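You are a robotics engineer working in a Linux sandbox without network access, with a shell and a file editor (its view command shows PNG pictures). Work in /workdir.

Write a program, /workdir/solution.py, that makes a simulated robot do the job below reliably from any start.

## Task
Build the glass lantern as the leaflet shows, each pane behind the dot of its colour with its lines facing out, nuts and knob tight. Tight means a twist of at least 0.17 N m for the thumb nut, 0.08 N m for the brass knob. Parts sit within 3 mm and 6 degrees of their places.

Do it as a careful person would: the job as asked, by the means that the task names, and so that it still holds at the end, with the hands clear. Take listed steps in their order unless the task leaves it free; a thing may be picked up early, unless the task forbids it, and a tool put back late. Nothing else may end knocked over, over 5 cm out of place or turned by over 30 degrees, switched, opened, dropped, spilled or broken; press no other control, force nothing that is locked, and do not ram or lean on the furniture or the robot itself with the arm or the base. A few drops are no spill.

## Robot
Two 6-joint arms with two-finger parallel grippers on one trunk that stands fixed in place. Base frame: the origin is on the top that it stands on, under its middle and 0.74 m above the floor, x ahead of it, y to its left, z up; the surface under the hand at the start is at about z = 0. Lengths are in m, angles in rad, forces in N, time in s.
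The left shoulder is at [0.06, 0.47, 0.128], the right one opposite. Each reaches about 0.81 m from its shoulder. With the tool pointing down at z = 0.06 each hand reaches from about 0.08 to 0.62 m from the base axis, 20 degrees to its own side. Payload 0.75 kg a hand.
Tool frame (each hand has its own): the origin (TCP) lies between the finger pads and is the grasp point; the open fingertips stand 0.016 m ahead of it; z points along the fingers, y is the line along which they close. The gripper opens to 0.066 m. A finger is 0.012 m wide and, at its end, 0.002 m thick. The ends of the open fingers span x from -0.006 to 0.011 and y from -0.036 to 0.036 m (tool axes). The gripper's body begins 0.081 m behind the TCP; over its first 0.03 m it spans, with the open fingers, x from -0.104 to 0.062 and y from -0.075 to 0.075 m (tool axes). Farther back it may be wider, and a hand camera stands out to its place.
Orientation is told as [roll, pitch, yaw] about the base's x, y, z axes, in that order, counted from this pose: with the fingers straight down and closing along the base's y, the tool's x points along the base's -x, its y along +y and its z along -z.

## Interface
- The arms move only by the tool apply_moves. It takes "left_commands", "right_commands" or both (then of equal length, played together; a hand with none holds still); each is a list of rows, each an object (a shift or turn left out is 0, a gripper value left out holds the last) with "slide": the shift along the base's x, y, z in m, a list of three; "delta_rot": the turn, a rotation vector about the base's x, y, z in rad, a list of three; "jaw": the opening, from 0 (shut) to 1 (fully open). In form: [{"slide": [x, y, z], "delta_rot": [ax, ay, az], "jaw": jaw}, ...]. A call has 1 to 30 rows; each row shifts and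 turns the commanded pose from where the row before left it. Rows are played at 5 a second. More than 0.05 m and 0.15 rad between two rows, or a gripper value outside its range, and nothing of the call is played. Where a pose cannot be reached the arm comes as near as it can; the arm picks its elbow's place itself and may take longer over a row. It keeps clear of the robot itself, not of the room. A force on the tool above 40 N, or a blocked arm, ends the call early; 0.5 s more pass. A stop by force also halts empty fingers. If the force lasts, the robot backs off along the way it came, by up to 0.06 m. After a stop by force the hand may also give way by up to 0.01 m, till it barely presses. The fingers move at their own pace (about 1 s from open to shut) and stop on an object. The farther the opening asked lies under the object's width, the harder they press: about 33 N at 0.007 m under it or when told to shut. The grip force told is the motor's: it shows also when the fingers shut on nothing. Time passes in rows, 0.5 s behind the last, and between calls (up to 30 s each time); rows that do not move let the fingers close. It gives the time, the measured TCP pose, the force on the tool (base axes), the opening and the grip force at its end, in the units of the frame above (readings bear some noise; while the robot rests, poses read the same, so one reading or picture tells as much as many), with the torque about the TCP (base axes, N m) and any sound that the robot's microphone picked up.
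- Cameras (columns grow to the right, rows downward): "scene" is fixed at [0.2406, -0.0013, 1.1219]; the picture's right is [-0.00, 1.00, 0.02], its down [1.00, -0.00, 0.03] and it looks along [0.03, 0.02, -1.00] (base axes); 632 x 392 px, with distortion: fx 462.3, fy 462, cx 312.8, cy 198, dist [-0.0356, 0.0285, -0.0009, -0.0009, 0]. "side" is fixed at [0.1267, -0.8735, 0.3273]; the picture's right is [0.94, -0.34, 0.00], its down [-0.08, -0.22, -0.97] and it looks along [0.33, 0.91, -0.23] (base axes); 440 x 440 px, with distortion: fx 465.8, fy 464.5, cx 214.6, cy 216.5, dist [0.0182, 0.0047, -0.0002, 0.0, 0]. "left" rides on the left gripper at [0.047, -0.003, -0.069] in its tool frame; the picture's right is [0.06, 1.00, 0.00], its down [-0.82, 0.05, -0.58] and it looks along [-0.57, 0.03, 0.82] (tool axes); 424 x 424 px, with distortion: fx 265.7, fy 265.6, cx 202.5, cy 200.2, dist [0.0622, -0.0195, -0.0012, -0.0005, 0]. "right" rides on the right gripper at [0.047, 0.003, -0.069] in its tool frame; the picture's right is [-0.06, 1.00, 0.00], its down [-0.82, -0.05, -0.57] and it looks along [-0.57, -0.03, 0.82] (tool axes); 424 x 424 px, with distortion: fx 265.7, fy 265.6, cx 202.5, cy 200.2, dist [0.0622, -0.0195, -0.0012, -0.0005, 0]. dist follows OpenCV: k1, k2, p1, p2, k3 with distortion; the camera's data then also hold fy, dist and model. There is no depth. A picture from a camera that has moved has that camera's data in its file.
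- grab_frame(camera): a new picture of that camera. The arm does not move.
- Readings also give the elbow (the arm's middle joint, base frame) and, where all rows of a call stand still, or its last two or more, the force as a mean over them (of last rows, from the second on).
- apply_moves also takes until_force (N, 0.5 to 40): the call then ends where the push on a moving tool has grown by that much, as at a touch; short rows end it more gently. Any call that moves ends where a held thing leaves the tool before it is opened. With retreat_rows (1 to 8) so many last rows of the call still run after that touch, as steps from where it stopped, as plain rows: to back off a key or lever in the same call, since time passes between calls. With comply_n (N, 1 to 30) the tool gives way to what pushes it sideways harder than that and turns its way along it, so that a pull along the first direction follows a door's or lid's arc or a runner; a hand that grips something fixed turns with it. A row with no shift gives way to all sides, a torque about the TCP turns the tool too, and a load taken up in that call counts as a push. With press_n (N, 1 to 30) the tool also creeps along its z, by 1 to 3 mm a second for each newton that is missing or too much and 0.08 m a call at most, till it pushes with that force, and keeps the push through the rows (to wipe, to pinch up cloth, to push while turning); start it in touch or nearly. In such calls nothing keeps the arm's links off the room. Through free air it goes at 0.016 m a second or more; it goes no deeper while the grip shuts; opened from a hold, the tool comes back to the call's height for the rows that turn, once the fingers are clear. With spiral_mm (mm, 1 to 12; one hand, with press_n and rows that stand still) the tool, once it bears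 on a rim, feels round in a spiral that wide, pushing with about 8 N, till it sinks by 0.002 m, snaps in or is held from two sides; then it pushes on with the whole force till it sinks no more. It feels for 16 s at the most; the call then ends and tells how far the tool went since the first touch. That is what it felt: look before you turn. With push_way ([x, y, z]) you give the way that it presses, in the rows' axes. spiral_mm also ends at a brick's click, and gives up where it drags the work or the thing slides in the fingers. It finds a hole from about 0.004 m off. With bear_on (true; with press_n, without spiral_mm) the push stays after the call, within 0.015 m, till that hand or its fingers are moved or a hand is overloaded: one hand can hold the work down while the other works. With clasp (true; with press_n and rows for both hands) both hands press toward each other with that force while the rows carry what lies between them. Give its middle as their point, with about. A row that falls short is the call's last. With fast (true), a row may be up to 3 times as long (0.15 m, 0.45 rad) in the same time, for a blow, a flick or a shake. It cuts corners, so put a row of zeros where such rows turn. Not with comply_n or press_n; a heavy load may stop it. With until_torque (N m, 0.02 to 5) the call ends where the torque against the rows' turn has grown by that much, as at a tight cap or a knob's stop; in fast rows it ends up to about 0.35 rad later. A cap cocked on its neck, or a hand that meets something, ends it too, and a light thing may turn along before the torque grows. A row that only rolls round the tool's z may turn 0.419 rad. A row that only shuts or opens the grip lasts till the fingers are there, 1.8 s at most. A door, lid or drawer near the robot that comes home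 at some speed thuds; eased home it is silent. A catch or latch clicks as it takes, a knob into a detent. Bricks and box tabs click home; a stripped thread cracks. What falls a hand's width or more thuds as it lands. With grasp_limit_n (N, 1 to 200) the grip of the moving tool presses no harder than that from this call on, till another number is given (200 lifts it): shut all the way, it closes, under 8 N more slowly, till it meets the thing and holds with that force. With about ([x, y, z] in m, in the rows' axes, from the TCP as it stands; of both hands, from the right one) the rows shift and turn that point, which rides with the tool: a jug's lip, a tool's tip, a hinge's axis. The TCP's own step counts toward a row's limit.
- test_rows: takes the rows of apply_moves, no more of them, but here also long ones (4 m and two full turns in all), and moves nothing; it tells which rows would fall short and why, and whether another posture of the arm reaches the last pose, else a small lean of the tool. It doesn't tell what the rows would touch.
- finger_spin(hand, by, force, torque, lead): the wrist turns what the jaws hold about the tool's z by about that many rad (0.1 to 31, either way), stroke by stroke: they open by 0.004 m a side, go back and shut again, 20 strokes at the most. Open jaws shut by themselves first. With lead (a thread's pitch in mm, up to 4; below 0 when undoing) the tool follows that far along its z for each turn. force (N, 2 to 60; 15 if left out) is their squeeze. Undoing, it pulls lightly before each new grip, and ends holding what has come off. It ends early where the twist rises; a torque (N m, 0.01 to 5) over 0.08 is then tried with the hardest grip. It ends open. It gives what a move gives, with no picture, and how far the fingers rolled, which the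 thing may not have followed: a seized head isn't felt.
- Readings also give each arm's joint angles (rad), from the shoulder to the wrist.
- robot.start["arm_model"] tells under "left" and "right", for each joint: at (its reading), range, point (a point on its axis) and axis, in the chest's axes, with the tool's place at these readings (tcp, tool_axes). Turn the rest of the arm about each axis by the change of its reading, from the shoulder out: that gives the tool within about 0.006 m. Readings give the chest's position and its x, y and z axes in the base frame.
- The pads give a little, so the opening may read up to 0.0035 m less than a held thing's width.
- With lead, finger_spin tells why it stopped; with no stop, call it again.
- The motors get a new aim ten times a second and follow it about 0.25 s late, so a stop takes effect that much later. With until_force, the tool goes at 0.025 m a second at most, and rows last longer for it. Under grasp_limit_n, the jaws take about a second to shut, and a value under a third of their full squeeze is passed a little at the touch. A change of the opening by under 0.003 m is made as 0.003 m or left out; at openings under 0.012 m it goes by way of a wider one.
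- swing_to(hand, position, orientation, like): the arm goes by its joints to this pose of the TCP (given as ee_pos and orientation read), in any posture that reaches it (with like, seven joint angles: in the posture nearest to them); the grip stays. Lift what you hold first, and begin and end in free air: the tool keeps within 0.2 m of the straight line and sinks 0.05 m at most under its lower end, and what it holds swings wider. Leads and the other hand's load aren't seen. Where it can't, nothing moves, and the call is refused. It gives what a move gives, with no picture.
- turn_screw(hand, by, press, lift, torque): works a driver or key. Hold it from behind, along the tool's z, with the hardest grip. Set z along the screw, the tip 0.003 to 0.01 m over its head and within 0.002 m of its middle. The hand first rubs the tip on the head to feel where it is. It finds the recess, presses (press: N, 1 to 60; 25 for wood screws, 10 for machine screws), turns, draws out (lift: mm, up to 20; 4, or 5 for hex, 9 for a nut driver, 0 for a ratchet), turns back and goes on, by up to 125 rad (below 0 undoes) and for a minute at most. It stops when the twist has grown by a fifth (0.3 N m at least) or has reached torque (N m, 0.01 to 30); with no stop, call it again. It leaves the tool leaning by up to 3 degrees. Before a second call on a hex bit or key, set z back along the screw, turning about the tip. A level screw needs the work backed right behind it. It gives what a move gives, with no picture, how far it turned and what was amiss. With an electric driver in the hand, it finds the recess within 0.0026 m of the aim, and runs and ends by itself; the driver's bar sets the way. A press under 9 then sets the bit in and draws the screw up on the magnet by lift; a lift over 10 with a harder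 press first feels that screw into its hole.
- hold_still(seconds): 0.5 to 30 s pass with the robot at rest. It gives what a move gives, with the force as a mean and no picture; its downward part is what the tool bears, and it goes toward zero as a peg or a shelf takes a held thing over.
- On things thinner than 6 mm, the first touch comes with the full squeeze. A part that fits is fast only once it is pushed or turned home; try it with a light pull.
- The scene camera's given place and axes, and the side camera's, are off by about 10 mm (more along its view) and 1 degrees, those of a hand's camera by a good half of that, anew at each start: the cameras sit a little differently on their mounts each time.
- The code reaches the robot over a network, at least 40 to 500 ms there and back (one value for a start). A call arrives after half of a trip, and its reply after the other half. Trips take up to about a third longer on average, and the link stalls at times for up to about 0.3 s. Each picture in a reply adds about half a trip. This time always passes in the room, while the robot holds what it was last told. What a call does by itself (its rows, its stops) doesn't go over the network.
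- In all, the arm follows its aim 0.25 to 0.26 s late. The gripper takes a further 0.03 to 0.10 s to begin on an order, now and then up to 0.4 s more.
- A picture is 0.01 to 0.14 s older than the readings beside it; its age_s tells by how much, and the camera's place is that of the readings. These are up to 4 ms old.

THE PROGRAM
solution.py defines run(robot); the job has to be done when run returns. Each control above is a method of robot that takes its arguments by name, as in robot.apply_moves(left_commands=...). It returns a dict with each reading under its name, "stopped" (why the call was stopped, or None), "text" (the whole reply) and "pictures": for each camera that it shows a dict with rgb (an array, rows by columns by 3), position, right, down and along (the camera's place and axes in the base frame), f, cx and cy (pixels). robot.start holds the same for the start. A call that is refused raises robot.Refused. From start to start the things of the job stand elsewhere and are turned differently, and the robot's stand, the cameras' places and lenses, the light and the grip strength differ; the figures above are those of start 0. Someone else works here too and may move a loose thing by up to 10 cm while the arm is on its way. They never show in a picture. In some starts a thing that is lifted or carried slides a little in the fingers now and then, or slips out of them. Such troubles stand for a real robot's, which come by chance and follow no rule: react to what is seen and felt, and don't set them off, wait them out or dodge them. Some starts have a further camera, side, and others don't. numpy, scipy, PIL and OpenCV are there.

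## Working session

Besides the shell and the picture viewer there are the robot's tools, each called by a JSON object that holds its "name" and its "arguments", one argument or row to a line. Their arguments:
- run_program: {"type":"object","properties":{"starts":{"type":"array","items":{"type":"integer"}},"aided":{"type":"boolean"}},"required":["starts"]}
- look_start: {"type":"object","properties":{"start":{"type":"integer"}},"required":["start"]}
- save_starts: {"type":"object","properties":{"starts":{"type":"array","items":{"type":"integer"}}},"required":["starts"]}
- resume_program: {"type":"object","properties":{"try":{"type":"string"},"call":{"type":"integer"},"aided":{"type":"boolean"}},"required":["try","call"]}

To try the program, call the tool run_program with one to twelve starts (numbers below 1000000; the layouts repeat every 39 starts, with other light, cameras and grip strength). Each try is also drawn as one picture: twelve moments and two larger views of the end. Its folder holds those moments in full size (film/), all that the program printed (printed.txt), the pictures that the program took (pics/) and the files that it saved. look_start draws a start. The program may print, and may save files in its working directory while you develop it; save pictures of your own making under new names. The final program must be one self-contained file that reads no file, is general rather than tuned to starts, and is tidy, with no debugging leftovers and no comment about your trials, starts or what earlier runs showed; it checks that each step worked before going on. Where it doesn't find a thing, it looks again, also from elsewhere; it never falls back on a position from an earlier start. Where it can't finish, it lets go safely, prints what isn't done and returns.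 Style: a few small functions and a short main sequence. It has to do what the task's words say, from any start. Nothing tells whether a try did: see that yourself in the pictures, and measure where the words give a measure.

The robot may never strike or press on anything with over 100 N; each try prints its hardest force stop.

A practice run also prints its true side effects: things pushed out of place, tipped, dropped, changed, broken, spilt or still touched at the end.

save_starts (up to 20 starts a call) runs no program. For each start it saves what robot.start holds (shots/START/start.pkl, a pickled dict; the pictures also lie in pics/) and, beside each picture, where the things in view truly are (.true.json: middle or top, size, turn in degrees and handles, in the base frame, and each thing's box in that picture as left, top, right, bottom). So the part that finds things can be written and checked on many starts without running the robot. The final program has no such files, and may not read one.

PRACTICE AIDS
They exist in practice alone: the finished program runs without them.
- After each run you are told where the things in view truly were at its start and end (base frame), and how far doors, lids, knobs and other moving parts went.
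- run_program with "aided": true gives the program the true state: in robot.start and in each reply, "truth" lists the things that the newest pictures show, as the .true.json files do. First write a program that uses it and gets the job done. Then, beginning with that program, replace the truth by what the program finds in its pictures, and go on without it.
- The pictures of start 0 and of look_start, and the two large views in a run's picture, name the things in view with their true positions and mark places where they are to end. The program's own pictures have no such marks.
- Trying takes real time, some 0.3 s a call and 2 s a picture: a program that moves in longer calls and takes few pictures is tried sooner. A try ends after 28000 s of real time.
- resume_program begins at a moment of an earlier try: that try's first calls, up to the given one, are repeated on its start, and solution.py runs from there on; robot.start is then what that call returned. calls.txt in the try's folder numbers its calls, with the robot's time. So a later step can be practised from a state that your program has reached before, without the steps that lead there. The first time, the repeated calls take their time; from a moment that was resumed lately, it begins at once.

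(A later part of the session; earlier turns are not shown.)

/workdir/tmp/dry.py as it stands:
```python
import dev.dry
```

```bash
cd /workdir; wc -l src/*; cat build.sh; cat dryall.sh
```

```text
  141 src/a_geometry.py
  188 src/b_arm.py
  197 src/c_vision.py
  122 src/d_shapes.py
   65 src/e_calibrate.py
  115 src/f_bench.py
  284 src/g_find.py
  228 src/h_handle.py
  152 src/i_base.py
  393 src/j_build.py
 1885 total
#!/bin/bash
# usage: build.sh [dev files...]   (no argument: the final program)
cd /workdir; cat src/*.py "$@" > solution.py; python3 -m py_compile solution.py && wc -l solution.py
export OMP_NUM_THREADS=1 OPENBLAS_NUM_THREADS=1; (./py tmp/dry.py $(seq 0 2 38) > tmp/o1.txt 2>&1 &  ./py tmp/dry.py $(seq 1 2 38) > tmp/o2.txt 2>&1; wait); cat tmp/o1.txt tmp/o2.txt | sed 's/0 SHIFTED \([a-z]*\) \[[^]]*\] \[[^]]*\]/\1/g; s/missing {} | //; s/ | / /g; s/ rows.*//' > tmp/o3.txt;  grep -v "Tr\|UNR" tmp/o3.txt | tr '\n' ';'; echo; grep "Tr\|UNR" tmp/o3.txt | cut -c1-400 | head -8
```

```bash
cd /workdir; cat src/j_build.py
```

```text
# ---------------------------------------------------------------- building

Seat = collections.namedtuple("Seat", "name kind anchor local entry colour", defaults=[None])
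LEVER = {"pane": 0.029, "ring": ROD_CIRCLE, "post": 0.015}
PROBES = [np.zeros(3)] * 2 + [r * heading(a * np.pi / 2) for r in (1, 2) for a in (1, 3, 0, 2, 0.5, 2.5, 1.5, 3.5)]


def seats_of(dots):
    """The leaflet's steps after the first: which part goes where, and how far above its seat its guide begins."""
    eaves = BASE_TOP + POST_HEIGHT
    roof = eaves + RING_HEIGHT
    return ([Seat("cup", "cup", "base", pose(BASE_TOP * Z), 0.005), Seat("candle", "candle", "base", pose(0.0255 * Z), 0.0265)]
            + [Seat("post %d" % (k + 1), "post", "base", upright(RODS[k] + BASE_TOP * Z, (k + 3.5) * SIXTH), ROD_TOPS[k] - BASE_TOP)
               for k in range(6)]
            + [Seat(colour + " pane", "pane", "base", upright(PANE_CIRCLE * heading(k * SIXTH) + RAIL_TOP * Z, (k - 1.5) * SIXTH),
                    eaves - RAIL_TOP, colour) for k, colour in enumerate(dots)]
            + [Seat("top ring", "ring", "base", pose(eaves * Z), max(ROD_TOPS) - eaves)]
            + [Seat("thumb nut %d" % (k // 2 + 1), "nut", "base", pose(RODS[k] + roof * Z), ROD_TOPS[k] - roof) for k in (1, 3, 5)]
            + [Seat("cap", "cap", "ring", pose(0.0032 * Z), 0.0048), Seat("knob", "knob", "cap", pose(0.0366 * Z), 0.008)])


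def locate(bench, seat):
    return bench.seated(seat.anchor)[0].pose @ seat.local


def read_lines(bench, pane):
    """Looks at both faces of a pane, and turns its pose so that its y axis leaves the lined one."""
    arm, marks = bench.nearer_arm(pane.pose), []
    for _ in range(2):
        pane.pose = pane.pose @ upright(0 * Z, np.pi)
        facing, target = bearing(-pane.pose[:3, 1]), carry(pane.pose, 0.085 * Z)
        poses = (viewpoint(arm, target, facing + skew, tipping(facing + skew, lean), distance)
                 for distance, lean, skew in itertools.product((0.2, 0.25), (0.4, 0.2), (0, 0.35, -0.35)))
        travel(bench, arm, first_free(bench, arm, poses), opening=OPEN)
        view = snap(arm)
        T, _ = refit(bench, [view], pane, [0.003] * 3 + [FIXED] * 3)
        marks.append(lines_on(view, T))
    if marks[0] > marks[1]:
        pane.pose = pane.pose @ upright(0 * Z, np.pi)


def fetch(bench, seat):
    """Takes the part for a seat, by way of a place on the table if no one arm can do it. Gives the part."""
    def best_way(parts):
        ways = [plan(bench, part, locate(bench, seat), seat.entry + 0.012, seat.kind in THREADS) for part in parts]
        return min(ways, key=lambda way: way.cost)

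    parts = [part for part in bench.loose(seat.kind) if part.colour == seat.colour]
    if not parts:
        raise Trouble("no %s was found" % seat.kind)
    if seat.kind == "pane":
        read_lines(bench, parts[0])
    way = best_way(parts)
    if not way.arm and not HANDLING[seat.kind].turns:
        owner = bench.nearer_arm(locate(bench, seat))
        part = min(parts, key=lambda part: owner.span(part.pose[:3, 3]))
        mover = bench.nearer_arm(part.pose)
        shift_part(bench, part, lambda spots: 30 * (owner.span(spots) - 0.555).clip(0) + 5 * (mover.span(spots) - 0.555).clip(0),
                   lambda spot: best_way([Part(part.kind, spot)]).arm)
        way = best_way([part])
    if not way.arm:
        raise Trouble("no arm can bring the %s to its place" % seat.kind)
    way.part.seat = seat._replace(local=seat.local @ inv(locate(bench, seat)) @ way.seat)
    bench.builder = way.arm
    take(bench, way)
    return way.part


def post_watcher(bench, arm, part):
    """Brings the other hand's camera to where it sees the mouth of a part's guide from the side."""
    watcher, seat, hold = bench.other(arm), locate(bench, part.seat), inv(part.pose) @ arm.tcp
    mouth = carry(seat, part.seat.entry * Z)
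    heights = np.linspace(-0.02, max(0.05, offset_of(part, seat)[0][2] + 0.01), 5)
    sweep = [solid for height, turn in itertools.product(heights, np.arange(10 if part.kind in THREADS else 1) * np.pi / 5)
             for solid in hand(arm.within_reach(seat @ upright(height * Z, turn) @ hold, mouth), 0.045)]
    across = arm.tcp[:3, 0 if part.kind in ("post", "pane", "ring") else 1]
    options = sorted(itertools.product(watcher.radial(mouth) + np.arange(-4, 5) * 0.25, (0.3, 0.45, 0.6),
                                       (0.2, 0.225, 0.25, 0.28), (0.35, 0.5, 0.65)),
                     key=lambda o: 0.7 * abs(heading(o[0]) @ across) + 0.1 * abs(o[0] - watcher.radial(mouth))
                     + 1.5 * o[1] + 8 * o[2] + abs(o[3] - 0.5))
    poses = (viewpoint(watcher, mouth, azimuth, tipping(azimuth, np.pi / 2 - dip - ahead), distance, ahead)
             for azimuth, dip, distance, ahead in options)
    watcher.go(*route(bench, watcher, first_free(bench, watcher, poses, sweep)), opening=OPEN)
    bench.watcher, bench.mismatch = watcher, pose()


def both_views(bench, arm, part):
    """Pictures by the hand that works on a part and by the one that watches it."""
    if not bench.watcher:
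        post_watcher(bench, arm, part)
    own, side = snap(arm), snap(bench.watcher)
    side.pose = bench.mismatch @ side.pose
    side.blinds += fingers(inv(side.pose) @ arm.tcp, arm.opening)
    return [own, side]


def match(bench, views, body):
    """Fits the lantern, the watcher's camera and one part to both views at once.

    Gives the share of the part's outline that was found, or 1 where too little of it can show to doubt it."""
    (part,), before = body.things, views[1].pose
    marks, others = landmarks(bench, part)
    frame = upright(carry(locate(bench, part.seat), part.seat.entry * Z))
    bodies = [Body(bench.built, frame, LANTERN_FREEDOM), Body(views[1:], frame, [0.003] * 3 + [0.005] * 3), body]
    bodies += [Body([cap], cap.pose, [0.002] * 2 + [FIXED] * 4) for cap in marks if cap.kind == "cap"]
    hits, _ = adjust(views, [part] + marks, bodies, others=others)
    bench.mismatch = views[1].pose @ inv(before) @ bench.mismatch
    if share_of(np.concatenate(hits[1:])) < 0.35:
        raise Trouble("the lantern is no longer where it was seen")
    return share_of(hits[0]) if len(hits[0]) > 35 else 1.0


def in_seat(part):
    """A part in its guide as a body."""
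    play = 0.002 if part.kind in ("cup", "candle", "cap") else 0.0007
    return Body([part], part.pose, [play, play, 0.003, FIXED, FIXED, 0.05 if HANDLING[part.kind].turns else FIXED])


def see_offset(bench, arm, doubt=0.72):
    """Looks with both hands, and gives the held part's shift and turn from its seat."""
    part = arm.held
    views = both_views(bench, arm, part)
    if match(bench, views, in_fingers(arm)) < doubt:
        see_held(bench, arm, views)
        if match(bench, views, in_fingers(arm)) < 0.6 * LOOKS[part.kind].share:
            raise Trouble("the %s is not seen in the fingers" % part.seat.name)
    arm.grip = inv(arm.tcp) @ part.pose
    return offset_of(part, locate(bench, part.seat))


def over_seat(bench, arm, height, aside=np.zeros(3)):
    """The tool pose that has the held part at a height over its seat."""
    seat = arm.held.seat
    return carrying(arm, locate(bench, seat) @ pose(aside), height, seat.entry)


def hover(bench, arm):
    seat = arm.held.seat
    travel(bench, arm, over_seat(bench, arm, max(seat.entry + 0.03, max(ROD_TOPS) + 0.015 - locate(bench, seat)[2, 3])))
    see_offset(bench, arm)


def line_up(bench, arm, probe):
    """Brings the held part just over the mouth of its guide, till the picture shows it there. Gives the gap."""
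    seat, play = arm.held.seat, HANDLING[arm.held.kind].play
    aside = 1.4 * play * probe
    for attempt in range(12):
        arm.go(*[over_seat(bench, arm, seat.entry + height, aside) for height in (0.012, 0.004)], stride=0.004)
        shift, turn = see_offset(bench, arm)
        miss = norm((shift - aside)[:2] * ([0.6, 1] if seat.kind == "pane" else 1)) + 0.5 * abs(turn) * LEVER.get(seat.kind, 0)
        if miss < play * (1 + attempt / 8):
            break
    return shift[2] - seat.entry


def lower(bench, arm):
    """Lowers the held part for as long as it follows; tells whether it went into its guide at all."""
    seat, stalls = arm.held.seat, 0
    last = seat.entry
    while stalls < 3:
        shift, _ = see_offset(bench, arm, 0.4)
        height, shallow = shift[2], seat.entry - shift[2] < min(0.015, max(0.005, seat.entry / 3))
        if height < min(0.003, seat.entry / 2):
            return True
        if height > last - 0.0025 or norm(shift[:2]) > 0.004:
            if shallow:
                return False
            stalls += 1
        goal = max(height - (0.02 if shallow or stalls else 1), -0.004 * (1 + stalls))
        heights, last = np.linspace(height - 0.003, goal, 4 + int((height - goal) / 0.005)), height
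        arm.follow([over_seat(bench, arm, level) for level in heights], learn=0)
    if last > 0.011:
        raise Trouble("the %s sticks" % seat.name)
    return True


def insert(bench, arm):
    """Finds the mouth of the guide with the held part, and lowers the part to its seat."""
    hover(bench, arm)
    for probe in PROBES:
        sink(arm, line_up(bench, arm, probe) + 0.009)
        if lower(bench, arm):
            return
    raise Trouble("the %s does not go in" % arm.held.seat.name)


def see_seated(bench, arm, part):
    """Measures a part in its guide with both hands; gives the share of its outline that was found."""
    seat = locate(bench, part.seat)
    part.pose = lifted(seat, np.clip(offset_of(part, seat)[0][2], 0, 0.007 if part.kind in THREADS else 0))
    return match(bench, both_views(bench, arm, part), in_seat(part))


def leave(bench, arm, part):
    """Draws the open hand off a part, and checks that the part sits on its seat."""
    rise(arm, 0.045)
    share = see_seated(bench, arm, part)
    shift, turn = offset_of(part, locate(bench, part.seat))
    if share < 0.6 * LOOKS[part.kind].share or norm(shift) > 0.003 or abs(turn) > 0.1:
        part.seated = False
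        raise Trouble("the %s is not in its place" % part.seat.name)
    part.pose = locate(bench, part.seat) @ pose(shift * [1, 1, 0] * (part.kind == "cap"))


# ---------------------------------------------------------------- screwing

Thread = collections.namedtuple("Thread", "torque push")
THREADS = {"nut": Thread(0.3, 4), "knob": Thread(0.16, 11)}
WRIST_STIFFNESS = 10.4
PITCH, FLAT, ACROSS_FLATS = 0.001, np.pi / 4, 0.0233
RUN_UP = 0.35


def stroke_for(bench, arm, T, run_up=0.0):
    """The turn about the upright, by whole flats of a nut, that winds the wrist back from a pose, and the stroke from there."""
    angles = np.linspace(-2.78, 2.78, 38) - arm.readings_for(T)[5]
    free = [gap(hand(T @ upright(0 * Z, angle), 0.04), bench.fixtures) > 0.012 for angle in angles]
    runs = [[angle for angle, _ in run] for clear, run in itertools.groupby(zip(angles, free), lambda x: x[1]) if clear]
    if not runs:
        raise Trouble("the hand has no room to turn")
    longest = max(runs, key=len)
    back = FLAT * np.floor((-longest[0] - run_up) / FLAT)
    return back, longest[-1] + back


def roll(arm, angle, push, **options):
    """Turns the wrist alone, clockwise, while the arm pushes down so many newtons; tells whether nothing stopped it."""
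    aims = np.tile(arm.q + friction(arm.q)[0] + push * give(arm.q), (2 + int(abs(angle) / 0.14), 1))
    aims[:, 5] += np.linspace(0, angle, len(aims))
    free = arm.play(aims, **options)
    if not is_holding(arm, arm.held.kind):
        raise Trouble("the %s has slipped from the fingers" % arm.held.kind)
    return free


def twist(arm):
    return arm.reply[arm.side + "_wrist_torque"][2]


def tighten(arm, stroke, thread):
    """Turns the held part till it meets its seat, then on in small steps; tells whether the twist was reached.

    It is eased back first, since the stop on torque needs a free run to measure from."""
    roll(arm, -RUN_UP, thread.push / 2)
    if roll(arm, min(stroke + RUN_UP, 3.9), thread.push, until_torque=thread.torque / 2) and twist(arm) < 0.12:
        return False
    roll(arm, 0, thread.push, pause=3)
    for _ in range(8):
        lacking = thread.torque - twist(arm)
        if lacking < 0:
            return True
        if not arm.play([arm.aim + np.eye(6)[5] * (0.004 + lacking / WRIST_STIFFNESS)], pause=3):
            break
    return False


def start_thread(bench, arm):
    """Sets the held part on its thread and gives it a first turn."""
    part = arm.held
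    back, stroke = stroke_for(bench, arm, over_seat(bench, arm, 0))
    part.seat = part.seat._replace(local=part.seat.local @ upright(0 * Z, back))
    hover(bench, arm)
    for probe in PROBES[:10]:
        sink(arm, line_up(bench, arm, probe) + 0.008)
        wound = arm.q[5]
        roll(arm, stroke, 6, until_torque=0.15)
        shift, _ = see_offset(bench, arm, 0.5)
        if shift[2] < part.seat.entry - 0.0014 and norm(shift[:2]) < 0.003:
            return arm.relax()
        roll(arm, wound - arm.q[5], 0)
    raise Trouble("the %s does not take its thread" % part.seat.name)


def height_of(bench, part):
    return offset_of(part, locate(bench, part.seat))[0][2]


def regrip(bench, arm, part, height, azimuth, run_up):
    """Winds the open hand back and grips a part on its thread; gives the stroke that the wrist has from there."""
    seat = locate(bench, part.seat)
    back, stroke = stroke_for(bench, arm, seat @ hold_of(part.kind, azimuth), run_up)
    part.pose, hold = lifted(seat, max(0, height)), hold_of(part.kind, azimuth + back)
    if norm((part.pose @ hold - arm.tcp)[:3, 3]) > 0.02:
        travel(bench, arm, lifted(part.pose @ hold, 0.03), opening=0.045)
        see_seated(bench, arm, part)
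    close_in(bench, arm, part, hold, [], see_seated, 33)
    return stroke


def fasten(bench, arm, part):
    """Turns a part down its thread, stroke by stroke, till it is tight."""
    thread, height, on_corners, idle = THREADS[part.kind], height_of(bench, part), False, 0
    for _ in range(30):
        closing = height < 0.002
        azimuth = bearing(-(inv(locate(bench, part.seat)) @ arm.tcp)[:3, 0]) + on_corners * FLAT / 2
        stroke = regrip(bench, arm, part, height, azimuth, closing * RUN_UP)
        height = height_of(bench, part)
        if closing:
            tight = tighten(arm, stroke, thread._replace(push=thread.push * (1 + idle / 6)))
        else:
            tight = False
            roll(arm, stroke, 4, until_torque=0.15)
        on_corners = arm.opening > ACROSS_FLATS
        arm.relax()
        let_go(arm)
        if tight and height < 0.0016:
            return
        idle += height < 0.0006
        height -= PITCH * stroke / (2 * np.pi)
        if idle > 5:
            break
    raise Trouble("the %s does not get tight" % part.seat.name)


# ---------------------------------------------------------------- the job

def install(bench, seat):
    """Brings a part to its seat and checks it there; takes up the work where an earlier attempt left it."""
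    part = next((part for part in bench.seated(seat.kind) if part.seat.name == seat.name), None)
    if not part:
        part = next((arm.held for arm in bench.arms if arm.held), None) or fetch(bench, seat)
        (start_thread if seat.kind in THREADS else insert)(bench, bench.builder)
        let_go(bench.builder)
        part.seated = True
    if seat.kind in THREADS:
        fasten(bench, bench.builder, part)
    leave(bench, bench.builder, part)


def stayed(bench, arm, part):
    """Whether a part that has left the fingers over its guide now sits in it."""
    if not part.seat or norm(offset_of(part, locate(bench, part.seat))[0][:2]) > 0.01:
        return False
    travel(bench, arm, arm.within_reach(lifted(locate(bench, part.seat), 0.045) @ inv(arm.grip)), opening=0.045)
    return see_seated(bench, arm, part) > LOOKS[part.kind].share


def recover(bench):
    """Gets the hands clear after a mishap and, unless a part is still in hand, looks over the table anew."""
    for arm in bench.arms:
        arm.relax()
        lost = arm.held if arm.held and (arm.held.seated or not is_holding(arm, arm.held.kind)) else None
        if lost:
            let_go(arm)
        elif not arm.held:
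            arm.jaws(min(OPEN, arm.opening + 0.012))
        if arm.tcp[2, 3] < 0.22 and arm is not bench.watcher:
            rise(arm, 0.23 - arm.tcp[2, 3])
        if lost and not lost.seated:
            lost.seated = stayed(bench, arm, lost)
    for arm in bench.arms:
        if arm.held and not (arm.held.seat and arm is bench.builder):
            put_away(bench, arm)
    if bench.dots and not any(arm.held for arm in bench.arms):
        take_stock(bench)


def persist(bench, step, *arguments):
    """Tries a step, and tries again after a mishap."""
    for attempt in range(4):
        try:
            if attempt:
                recover(bench)
            return step(bench, *arguments)
        except Trouble as trouble:
            print("Trouble:", trouble)
    raise Trouble("too many mishaps")


def withdraw(bench):
    """Stands whatever is still in hand on the table, and parks both arms."""
    for arm in bench.arms:
        if arm.held:
            put_away(bench, arm)
        park(bench, arm)


def run(robot):
    bench, undone = Bench(robot), ["everything"]
    try:
        persist(bench, place_base)
        undone = [seat.name for seat in seats_of(bench.dots)]
        for seat in seats_of(bench.dots):
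            persist(bench, install, seat)
            undone.remove(seat.name)
    except Trouble:
        print("Not done:", ", ".join(undone))
    try:
        persist(bench, withdraw)
    except Trouble:
        print("Not done: the hands are not parked")
```

```bash
cd /workdir; cat src/h_handle.py
```

```text
# ---------------------------------------------------------------- taking and setting down

Handling = collections.namedtuple("Handling", "width spare height depth force turns play")
HANDLING = {
    "cup": Handling(0.05, 0.006, 0.028, 0.013, 20, 0, 0.001),
    "candle": Handling(0.04, 0.012, 0.042, 0.006, 20, 0, 0.001),
    "post": Handling(0.024, 0.014, 0.092, 0, 26, 1, 0.0008),
    "pane": Handling(0.006, 0.012, 0.091, 0, 26, 1, 0.0005),
    "ring": Handling(0.058, 0.008, 0.014, 0, 33, 6, 0.0008),
    "nut": Handling(0.025, 0.014, 0.008, 0.011, 20, 0, 0.0008),
    "cap": Handling(0.052, 0.014, 0.027, 0.005, 26, 0, 0.0008),
    "knob": Handling(0.025, 0.014, 0.017, 0.007, 20, 0, 0.0008),
}
Plan = collections.namedtuple("Plan", "cost arm part hold seat")
FIXED = 1e-5


def hold_of(kind, azimuth, lean=0.0):
    """The tool's pose in the frame of a part that it grips across the middle."""
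    handling = HANDLING[kind]
    return pose(handling.height * Z, tool_axes(azimuth, tipping(azimuth, lean))) @ pose(-handling.depth * Z)


def holds(kind, straight):
    """The holds by which a part can be taken, each with how awkward it is."""
    if kind == "ring":
        middle = (RING_RADIUS + RING_BORE) / 2
        return [(0, pose(middle * heading(k * SIXTH)) @ hold_of(kind, k * SIXTH + side * np.pi / 2))
                for k in range(6) for side in (1, -1)]
    azimuths, drops = ((0, np.pi), (0.006, 0, 0.012)) if kind == "pane" else (np.arange(24) * np.pi / 12, (0,))
    leans, dread = (0,) if straight else np.arange(-4, 5) * 0.12, 1 if HANDLING[kind].turns else 2
    return [(dread * abs(lean) + 2 * max(0, lean - 0.24) + 30 * abs(drop - drops[0]), lifted(hold_of(kind, azimuth, lean), -drop))
            for azimuth, lean, drop in itertools.product(azimuths, leans, drops)]


def strain(arm, T, rise, slack=0.02):
    """How hard it is for an arm to bring its tool down to a pose from above, where it may fall short by the slack."""
    top = lifted(T, rise)
    excess = norm(arm.wrist(top)) - WRIST_REACH
    if excess > slack or not arm.reaches(T) or not arm.reaches(arm.within_reach(top)):
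        return np.inf
    twist = np.abs(arm.readings_for(T)[[3, 5]])
    return 20 * max(0, excess + 0.012) + 0.02 * twist.sum() + 2 * max(0, twist[1] - 2.6)


def crowding(bench, part, T, opening):
    """How near the hand comes to other things at a pose."""
    room = gap(hand(T, opening), bench.obstacles(part), 0.015)
    tips = carry(T, np.outer([1, -1], (opening / 2 + 0.003) * Y) + 0.016 * Z)
    on_table = tips[0, 2] < 0.012
    return np.inf if room < 0.001 else 40 * (0.015 - room + on_table * max(0, 0.015 - bench.from_clutter(tips).min()))


def remembered(function):
    """Keeps the results of a function of an arm and a pose."""
    known = {}

    def wrapper(arm, T):
        key = arm, (T.round(4) + 0.0).tobytes()
        return known[key] if key in known else known.setdefault(key, function(arm, T))
    return wrapper


def plan(bench, part, seat, rise, straight=False):
    """The easiest way for one arm to take a part and to set it on a seat, in any of its equal turns."""
    handling, options, best = HANDLING[part.kind], [], Plan(np.inf, *[None] * 4)
    turns = handling.turns or 24
    seats = [seat @ upright(0 * Z, k * 2 * np.pi / turns) for k in range(turns)]
    strain_there = remembered(lambda arm, T: strain(arm, T, rise, 0.002 if straight else 0.03))
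    crowding_here = remembered(lambda _, T: crowding(bench, part, T, min(OPEN, handling.width + 0.022)))
    crowding_there = remembered(lambda _, T: crowding(bench, part, T, handling.width + handling.spare))
    for arm, (awkward, hold) in itertools.product(bench.arms, holds(part.kind, straight)):
        cost = awkward + strain(arm, part.pose @ hold, 0.03)
        if cost < np.inf:
            options += [Plan(cost + strain_there(arm, seat @ hold), arm, part, hold, seat) for seat in seats]
    for way in sorted(options, key=lambda option: option.cost):
        if way.cost >= best.cost:
            break
        cost = way.cost + crowding_here(None, part.pose @ way.hold) + crowding_there(None, way.seat @ way.hold)
        if cost < best.cost:
            best = way._replace(cost=cost)
    return best


def refit(bench, views, part, freedom, frame=None, reach=(0, 0, 0), starts=()):
    """The pose that fits the views best, of those near the part's own and within reach of the starts."""
    others = solids_of(other for other in bench.parts if other is not part)
    best = fit(views, part, part.pose, freedom, frame, (5, 3, 2, 2), others)[:2]
    if best[1] < 0.8:
        for T in [T for start in starts for T in scan(views, part.shape, start, reach, others, 3)]:
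            T, share, _ = fit(views, part, T, freedom, frame, (5, 3, 2, 2), others)
            if share > best[1] + 0.12:
                best = T, share - 0.1
    return best


def see_standing(bench, arm, part, reach=0.004):
    """Corrects the pose of a part that stands upright; gives the share of its outline that was found."""
    freedom = [0.003] * 3 + [FIXED, FIXED, 0.1 if HANDLING[part.kind].turns else FIXED]
    upward = min(reach, 0.006 + np.ptp(LOOKS[part.kind].levels))
    part.pose, share = refit(bench, [snap(arm)], part, freedom, None, [reach, reach, upward], [part.pose])
    return share


def in_fingers(arm):
    """The held part as a body, which most easily swings about the line between the pads."""
    part = arm.held
    frame = pose(arm.tcp[:3, 3], part.pose[:3, :3] @ rot(Z * bearing(arm.grip[1, :3])))
    turn = {"post": 0.04, "ring": 0.04, "pane": 0.005}.get(part.kind, FIXED)
    return Body([part], frame, [0.0007, 0.0015, 0.0015, 0.025, 0.009, turn])


def see_held(bench, arm, views):
    """Corrects the pose of the part in the fingers, where it may have swung or slid down."""
    (part,), frame, freedom = in_fingers(arm)
    swings = [angle * frame[:3, 0] for angle in np.arange(-4, 5) * 0.06] + [angle * frame[:3, 1] for angle in (-0.05, 0.05)]
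    slide = min(0.014, LOOKS[part.kind].top / 3)
    starts = [turned_about(lifted(part.pose, 0.006 - slide), frame[:3, 3], swing) for swing in swings]
    part.pose, _ = refit(bench, views, part, freedom, frame, [0.003, 0.003, slide + 0.003], starts)
    arm.grip = inv(arm.tcp) @ part.pose


def is_holding(arm, kind):
    return abs(arm.opening - HANDLING[kind].width + 0.0015) < 0.0035


def close_in(bench, arm, part, hold, heights, see, force):
    """Brings the open fingers round a part, seeing it anew at each of the heights, and shuts them."""
    for attempt, height in enumerate(heights + [0] * 6):
        arm.go(*[arm.within_reach(lifted(part.pose @ hold, height + run_up)) for run_up in (0.008, 0)], stride=0.01)
        if see(bench, arm, part) < 0.7 * LOOKS[part.kind].share:
            raise Trouble("the %s is no longer where it was seen" % part.kind)
        if norm((part.pose @ hold - arm.tcp)[:3, 3]) < 0.0016 + 0.0003 * attempt:
            break
    else:
        raise Trouble("the fingers do not get round the " + part.kind)
    arm.jaws(0, force)
    if not is_holding(arm, part.kind):
        raise Trouble("the fingers missed the " + part.kind)
    arm.held, arm.grip = part, inv(arm.tcp) @ part.pose
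    arm.grip[1, 3] = inv(hold)[1, 3]


def rise(arm, height):
    start = arm.tcp
    arm.go(*[arm.within_reach(lifted(start, share * height)) for share in (0.5, 1)], stride=0.012)


def take(bench, way):
    """Grips a part and lifts it clear."""
    arm, part = way.arm, way.part
    opening = min(OPEN, HANDLING[part.kind].width + 0.022)
    travel(bench, arm, arm.within_reach(lifted(part.pose @ way.hold, 0.05)), opening=opening)
    if see_standing(bench, arm, part, 0.015) < LOOKS[part.kind].share:
        raise Trouble("the %s is no longer where it was seen" % part.kind)
    close_in(bench, arm, part, way.hold, [0.022], see_standing, HANDLING[part.kind].force)
    part.home = part.pose
    rise(arm, 0.06)


def carrying(arm, seat, height, entry):
    """The tool pose that has the held part over its seat, tipped about the mouth of its guide if out of reach."""
    return arm.within_reach(lifted(seat, height) @ inv(arm.grip), carry(seat, entry * Z))


def offset_of(part, seat):
    """Where a part's origin is in the frame of its seat, and how far it is turned."""
    local = inv(seat) @ part.pose
    turns = HANDLING[part.kind].turns
    return local[:3, 3], wrap(bearing(local[:3, 0]), 2 * np.pi / turns) if turns else 0.0


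def sink(arm, depth, stride=0.002):
    """Lowers the tool from where it is, with no sideways correction."""
    start = arm.tcp
    steps = np.linspace(0, depth, 2 + int(abs(depth) / stride))[1:]
    arm.follow([lifted(start, -step) for step in steps], learn=0)


def let_go(arm):
    handling = HANDLING[arm.held.kind]
    arm.held = None
    arm.jaws(handling.width + handling.spare)


def set_down(bench, arm, seat):
    """Stands the held part on the table."""
    part = arm.held
    travel(bench, arm, carrying(arm, seat, 0.05, 0))
    see_held(bench, arm, [snap(arm)])
    arm.go(carrying(arm, seat, 0.008, 0), stride=0.01)
    sink(arm, offset_of(part, seat)[0][2] + 0.006)
    let_go(arm)
    rise(arm, 0.045)
    part.pose = upright(part.pose[:3, 3], bearing(part.pose[:3, 0]))
    if see_standing(bench, arm, part) < LOOKS[part.kind].share:
        raise Trouble("the %s did not stay where it was set down" % part.kind)


def free_spots(bench, part, cost_of):
    """Places on the table with room for a part, the best first."""
    spots = CELLS[70:320:8, 90:-90:8].reshape(-1, 3)
    room = bench.room(spots, part) - part.radius
    headroom = np.min([solid.distance(spots + 0.11 * Z) for solid in bench.obstacles(part)], axis=0)
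    cost = cost_of(spots) + 10 * (0.05 - room).clip(0) + 3 * (0.12 - headroom).clip(0) + 0.3 * norm(spots - part.pose[:3, 3], axis=1)
    return [pose(spots[index]) for index in np.argsort(cost) if room[index] > 0.015]


def put_away(bench, arm):
    """Stands the held part on the nearest free place; a pane goes back into its rack."""
    part = arm.held
    yaw = upright(0 * Z, bearing(part.pose[:3, 0]))
    for spot in [part.home] if part.kind == "pane" else [spot @ yaw for spot in free_spots(bench, part, lambda spots: 0)]:
        if strain(arm, spot @ inv(arm.grip), 0.05) < np.inf:
            return set_down(bench, arm, spot)
    raise Trouble("there is no place to put the %s down" % part.kind)


def shift_part(bench, part, cost_of, suits=lambda spot: True):
    """Moves a part to a free place on the table."""
    for spot in free_spots(bench, part, cost_of)[:40:2]:
        way = plan(bench, part, spot, 0.03)
        if way.arm and suits(spot):
            take(bench, way)
            return set_down(bench, way.arm, way.seat)
    raise Trouble("there is no place to move the %s to" % part.kind)
```

```bash
cd /workdir; cat src/a_geometry.py src/b_arm.py
```

```text
"""Builds the glass lantern with two arms, guided by 3-D outline models fitted to the pictures.

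Poses are 4 x 4 matrices in the base frame. A part's own origin is the middle of its underside.
"""
import collections
import copy
import functools
import itertools

import cv2
import numpy as np
from numpy.linalg import inv, norm
from scipy import ndimage
from scipy.optimize import least_squares, linear_sum_assignment
from scipy.spatial import ConvexHull
from scipy.spatial.transform import Rotation

X, Y, Z = np.eye(3)
DOWN = np.diag([-1.0, 1.0, -1.0])
SIXTH = np.pi / 3


class Trouble(Exception):
    """A step did not work out."""


# ---------------------------------------------------------------- geometry

def rot(vector):
    return cv2.Rodrigues(np.array(vector, float))[0]


def pose(position=(0, 0, 0), axes=np.eye(3)):
    T = np.eye(4)
    T[:3, :3], T[:3, 3] = axes, position
    return T


def motion(six):
    return pose(six[:3], rot(six[3:]))


def six_of(T):
    return np.r_[T[:3, 3], Rotation.from_matrix(T[:3, :3]).as_rotvec()]


def upright(position, yaw=0.0):
    return pose(position, rot(Z * yaw))


def lifted(T, height):
    return pose(Z * height) @ T


def turned_about(T, pivot, vector):
    return pose(pivot, rot(vector)) @ pose(-pivot) @ T


def carry(T, points):
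    return points @ T[:3, :3].T + T[:3, 3]


def heading(angle):
    return np.stack([np.cos(angle), np.sin(angle), np.zeros_like(angle)], -1)


def bearing(vector):
    return np.arctan2(vector[1], vector[0])


def wrap(angle, period=2 * np.pi):
    return (angle + period / 2) % period - period / 2


def apart(A, B):
    """Level distance between the origins of two poses."""
    return norm(A[:2, 3] - B[:2, 3])


def tool_axes(azimuth, lean=np.zeros(3)):
    """Fingers down and the camera facing the azimuth, then tipped by the level rotation vector lean."""
    return rot(lean) @ rot(Z * azimuth) @ DOWN


def tipping(towards, angle):
    """The lean that points the fingers by an angle towards an azimuth."""
    return angle * heading(towards - np.pi / 2)


def lean_of(T):
    axis = np.cross(-Z, T[:3, 2])
    return axis * np.arctan2(norm(axis), -T[2, 2]) / max(norm(axis), 1e-12)


class Solid:
    """A convex body, kept as its bounding planes and as points along its edges."""

    def __init__(self, corners):
        corners = np.array(corners, float)
        hull = ConvexHull(corners)
        self.planes = hull.equations[np.unique(hull.equations.round(6), axis=0, return_index=True)[1]]
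        touches = np.abs(corners @ self.planes[:, :3].T + self.planes[:, 3]) < 1e-6
        points = np.vstack([np.linspace(corners[i], corners[j], 2 + int(norm(corners[i] - corners[j]) / 0.01))
                            for i, j in itertools.combinations(hull.vertices, 2)
                            if (touches[i] & touches[j]).sum() > 1])
        self.points = points[np.unique((points / 0.006).round(), axis=0, return_index=True)[1]]
        self.middle = corners.mean(0)
        self.radius = norm(corners - self.middle, axis=1).max()

    def at(self, T):
        moved = copy.copy(self)
        moved.planes, moved.points, moved.middle = self.planes @ inv(T), carry(T, self.points), carry(T, self.middle)
        return moved

    def distance(self, points):
        return (points @ self.planes[:, :3].T + self.planes[:, 3]).max(-1)

    def hides(self, points, eye, margin):
        """Which of the points lie behind the body, grown by the margin, as seen from the eye."""
        outside = points @ self.planes[:, :3].T + self.planes[:, 3] - margin
        rate = (eye - points) @ self.planes[:, :3].T
        crossing = -outside / np.where(rate == 0, 1e-12, rate)
        return np.where(rate < 0, crossing, 0).max(1).clip(0) < np.where(rate < 0, 1, crossing).min(1).clip(None, 1)


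def box(xs, ys, zs):
    return Solid(list(itertools.product(xs, ys, zs)))


def lathe(profile, at=np.zeros(3), sides=12):
    """A convex body of revolution from (radius, height) pairs."""
    around = heading(np.arange(sides) * 2 * np.pi / sides)
    return Solid(np.vstack([at + r * around + z * Z for r, z in profile]))


def gap(bodies, obstacles, enough=0.03):
    """The least distance between two lists of solids, as far as it is less than enough."""
    for a, b in itertools.product(bodies, obstacles):
        if b.distance(a.middle) - a.radius < enough and a.distance(b.middle) - b.radius < enough:
            enough = min(enough, a.distance(b.points).min(), b.distance(a.points).min())
    return enough


# ---------------------------------------------------------------- the arms

JOINT_LOW = np.array([-3.0, -1.5, 0.2, -2.8, 0.3, -3.02])
JOINT_HIGH = np.array([3.0, 1.36, 2.8, 2.8, 2.12, 3.02])
WRIST_REACH = 0.595
OPEN = 0.066
FINGER = Solid([(x * half, y, z) for half, ys, z in [(0.0065, (0, 0.002), 0.016), (0.03, (0.002, 0.025), -0.048),
                                                     (0.022, (0.002, 0.028), -0.081)] for x in (-1, 1) for y in ys])
HAND = [box((-0.033, 0.033), (-0.078, 0.078), (-0.112, -0.081)),
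        box((-0.045, 0.045), (-0.05, 0.05), (-0.24, -0.112)),
        box((0.03, 0.063), (-0.013, 0.013), (-0.11, -0.066)),
        box((-0.105, -0.03), (-0.025, 0.025), (-0.15, -0.09))]
HAND_POINTS = np.vstack([FINGER.points * [side, side, 1] + side * 0.03 * Y for side in (1, -1)] + [part.points for part in HAND])


def fingers(T, opening):
    return [FINGER.at(T @ pose(side * opening / 2 * Y, np.diag([side, side, 1]))) for side in (1, -1)]


def hand(T, opening):
    return fingers(T, opening) + [solid.at(T) for solid in HAND]


def friction(q):
    """The middle and the half width of the band within which a joint does not follow its command."""
    forearm = np.sin(q[1] + q[2])
    load = np.sin(q[1]) + forearm
    return (np.array([0, 3.8 * forearm - 18 * load, -6.8 * forearm, 0, 0, 0]) / 1000,
            np.array([2.2, 4.3 + 10.5 * load, 8.5, 1.7, 4.5, 2]) / 1000)


def give(q):
    """How far the commands must lie beyond the joints for each newton that the upright tool pushes down with."""
    forearm = np.sin(q[1] + q[2])
    return np.array([0, np.sin(q[1]) + forearm, forearm, 0, 0, 0]) * 0.0023


def rows_between(A, B):
    slide, turn = B[:3, 3] - A[:3, 3], six_of(B @ inv(A))[3:]
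    count = 1 + int(max(norm(slide) / 0.048, norm(turn) / 0.145))
    return [{"slide": list(slide / count), "delta_rot": list(turn / count)} for _ in range(count)]


class Arm:
    """One arm, moved in true poses: its joint offsets and its friction are made up for here."""

    def __init__(self, robot, side):
        self.robot, self.side = robot, side
        model = robot.start["arm_model"][side]
        chain = np.vstack([np.array(model["point"])[[1, 3, 5]], model["tcp"]])
        self.shoulder = chain[0] + robot.start["chest position"]
        self.links = norm(np.diff(chain, axis=0), axis=1)
        self.foot = lathe([(0.117, 0), (0.117, 0.07), (0.09, 0.095)], self.shoulder * [1, 1, 0], 24)
        self.offsets, self.shift = np.zeros(6), np.zeros(3)
        self.sightings = []
        self.held = None
        self.grip = None
        self.read(robot.start)
        self.bracket = inv(self.tcp) @ camera_pose(robot.start["pictures"][side])
        self.mount = self.bracket
        self.aim = self.resting_aim

    def forward(self, q):
        T = pose(self.shoulder, rot(Z * q[0]) @ rot(Y * q[1])) @ pose(Z * self.links[0], rot(Y * q[2]))
        return T @ pose(Z * self.links[1], rot(Z * q[3]) @ rot(Y * q[4])) @ pose(Z * self.links[2], rot(Z * q[5]))

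    def wrist(self, T):
        return T[:3, 3] - self.links[2] * T[:3, 2] - self.shoulder

    def joints(self, T):
        wrist, (upper, fore, _) = self.wrist(T), self.links
        elbow = np.arccos(np.clip((wrist @ wrist - upper ** 2 - fore ** 2) / (2 * upper * fore), -1, 1))
        pitch = np.arctan2(norm(wrist[:2]), wrist[2]) - np.arctan2(fore * np.sin(elbow), upper + fore * np.cos(elbow))
        M = (rot(Z * bearing(wrist)) @ rot(Y * (pitch + elbow))).T @ T[:3, :3]
        return np.array([bearing(wrist), pitch, elbow, np.arctan2(M[1, 2], M[0, 2]),
                         np.arccos(np.clip(M[2, 2], -1, 1)), np.arctan2(M[2, 1], -M[2, 0])])

    def readings_for(self, T):
        return wrap(self.joints(T) - self.offsets)

    def reaches(self, T):
        """Whether the joints allow a pose, and the robot does not take it to be too near the arm's own foot."""
        q = self.readings_for(T)
        if self.foot.distance(T[:3, 3]) < 0.1 and self.foot.distance(carry(self.forward(q), HAND_POINTS)).min() < 0:
            return False
        return norm(self.wrist(T)) < WRIST_REACH + 0.001 and (JOINT_LOW < q).all() and (q < JOINT_HIGH).all()

    def within_reach(self, T, pivot=None):
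        """The pose, tipped about the pivot just as far as the arm needs to get there."""
        pivot = T[:3, 3] if pivot is None else pivot
        for _ in range(40):
            wrist = self.wrist(T)
            excess = norm(wrist) - WRIST_REACH
            if excess < 1e-4:
                break
            gain = np.cross(wrist / norm(wrist), wrist + self.shoulder - pivot) * [1, 1, 0]
            T = turned_about(T, pivot, gain / norm(gain) * min(0.05, excess / norm(gain)))
        return T

    def span(self, points):
        """The level distance from the shoulder."""
        return norm((points - self.shoulder)[..., :2], axis=-1)

    def radial(self, position):
        return bearing(position - self.shoulder)

    @property
    def tcp(self):
        return self.forward(self.q + self.offsets)

    @property
    def resting_aim(self):
        """About where the robot itself sets the joints' commands, at the start and after a stop."""
        return self.q + 1.2 * friction(self.q)[0]

    def read(self, reply):
        axes = Rotation.from_euler("xyz", reply[self.side + "_orientation"]).as_matrix() @ DOWN
        self.reading = pose(reply[self.side + "_ee_pos"], axes)
        self.q = self.joints(pose(self.shift) @ self.reading)
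        self.opening = reply[self.side + "_gripper_width"]
        self.reply = reply
        self.carry_along()

    def carry_along(self):
        if self.held:
            self.held.pose = self.tcp @ self.grip

    def attitude(self, T):
        """A pose as position, lean and an azimuth that counts whole turns the way the wrist joint does."""
        lean, q = lean_of(T), self.readings_for(T)
        azimuth = bearing((rot(-lean) @ T[:3, :3] @ DOWN)[:, 0])
        return np.r_[T[:3, 3], lean, q[0] - q[5] + wrap(azimuth - q[0] + q[5])]

    def line(self, A, B, stride=0.035):
        """Evenly spaced poses from A (left out) to B."""
        a, b = self.attitude(A), self.attitude(B)
        count = 1 + int(max(norm((b - a)[:3]) / stride, norm((b - a)[3:]) / 0.12))
        return [self.within_reach(pose(s[:3], tool_axes(s[6], s[3:6]))) for s in np.linspace(a, b, count + 1)[1:]]

    def command(self, rows, **options):
        self.read(self.robot.apply_moves(**{self.side + "_commands": rows}, **options))
        if self.reply["stopped"] or "out of reach" in self.reply["text"]:
            self.aim = self.resting_aim
            return False
        return True

    def play(self, aims, opening=None, pause=1, **options):
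        """Takes the joints' commands through the aims; tells whether nothing stopped it."""
        rows = []
        for aim in aims:
            rows += rows_between(self.forward(self.aim), self.forward(aim))
            self.aim = aim
        rows += [{"slide": [0, 0, 0]} for _ in range(pause)]
        if opening is not None:
            rows[0]["jaw"] = opening / OPEN
        return all(self.command(rows[first:first + 30], **options) for first in range(0, len(rows), 30))

    def follow(self, path, opening=None, learn=0.3):
        """Moves through the poses, and learns this share of what the arm is left off the last one."""
        aims, q = [], self.q
        for T in path:
            goal = self.readings_for(T)
            sag, band = friction(goal)
            aims.append(goal + sag + np.clip(20 * (goal - q), -band, band))
            q = (q + goal) / 2
        if not self.play(aims, opening):
            raise Trouble(self.reply["stopped"] or "the %s arm does not get there" % self.side)
        self.aim = self.aim - learn * (goal - self.q)

    def go(self, *goals, stride=0.035, **options):
        """Moves in straight lines through the goals, easing into the last."""
        path = [self.tcp]
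        for goal in goals:
            path += self.line(path[-1], goal, stride)
        a, b = self.attitude(path[-2]), self.attitude(path[-1])
        if norm(a - b) > 0.008:
            path[-1:-1] = [pose(s[:3], tool_axes(s[6], s[3:6])) for s in (b + 0.4 * (a - b), b + 0.1 * (a - b))]
        self.follow(path[1:], **options)

    def relax(self):
        """Takes back any push, by commanding the pose that the arm is in."""
        self.follow([self.tcp], learn=0)

    def jaws(self, opening, force=None):
        limit = {} if force is None else {"grasp_limit_n": force}
        self.command([{"jaw": opening / OPEN}], **limit)
```

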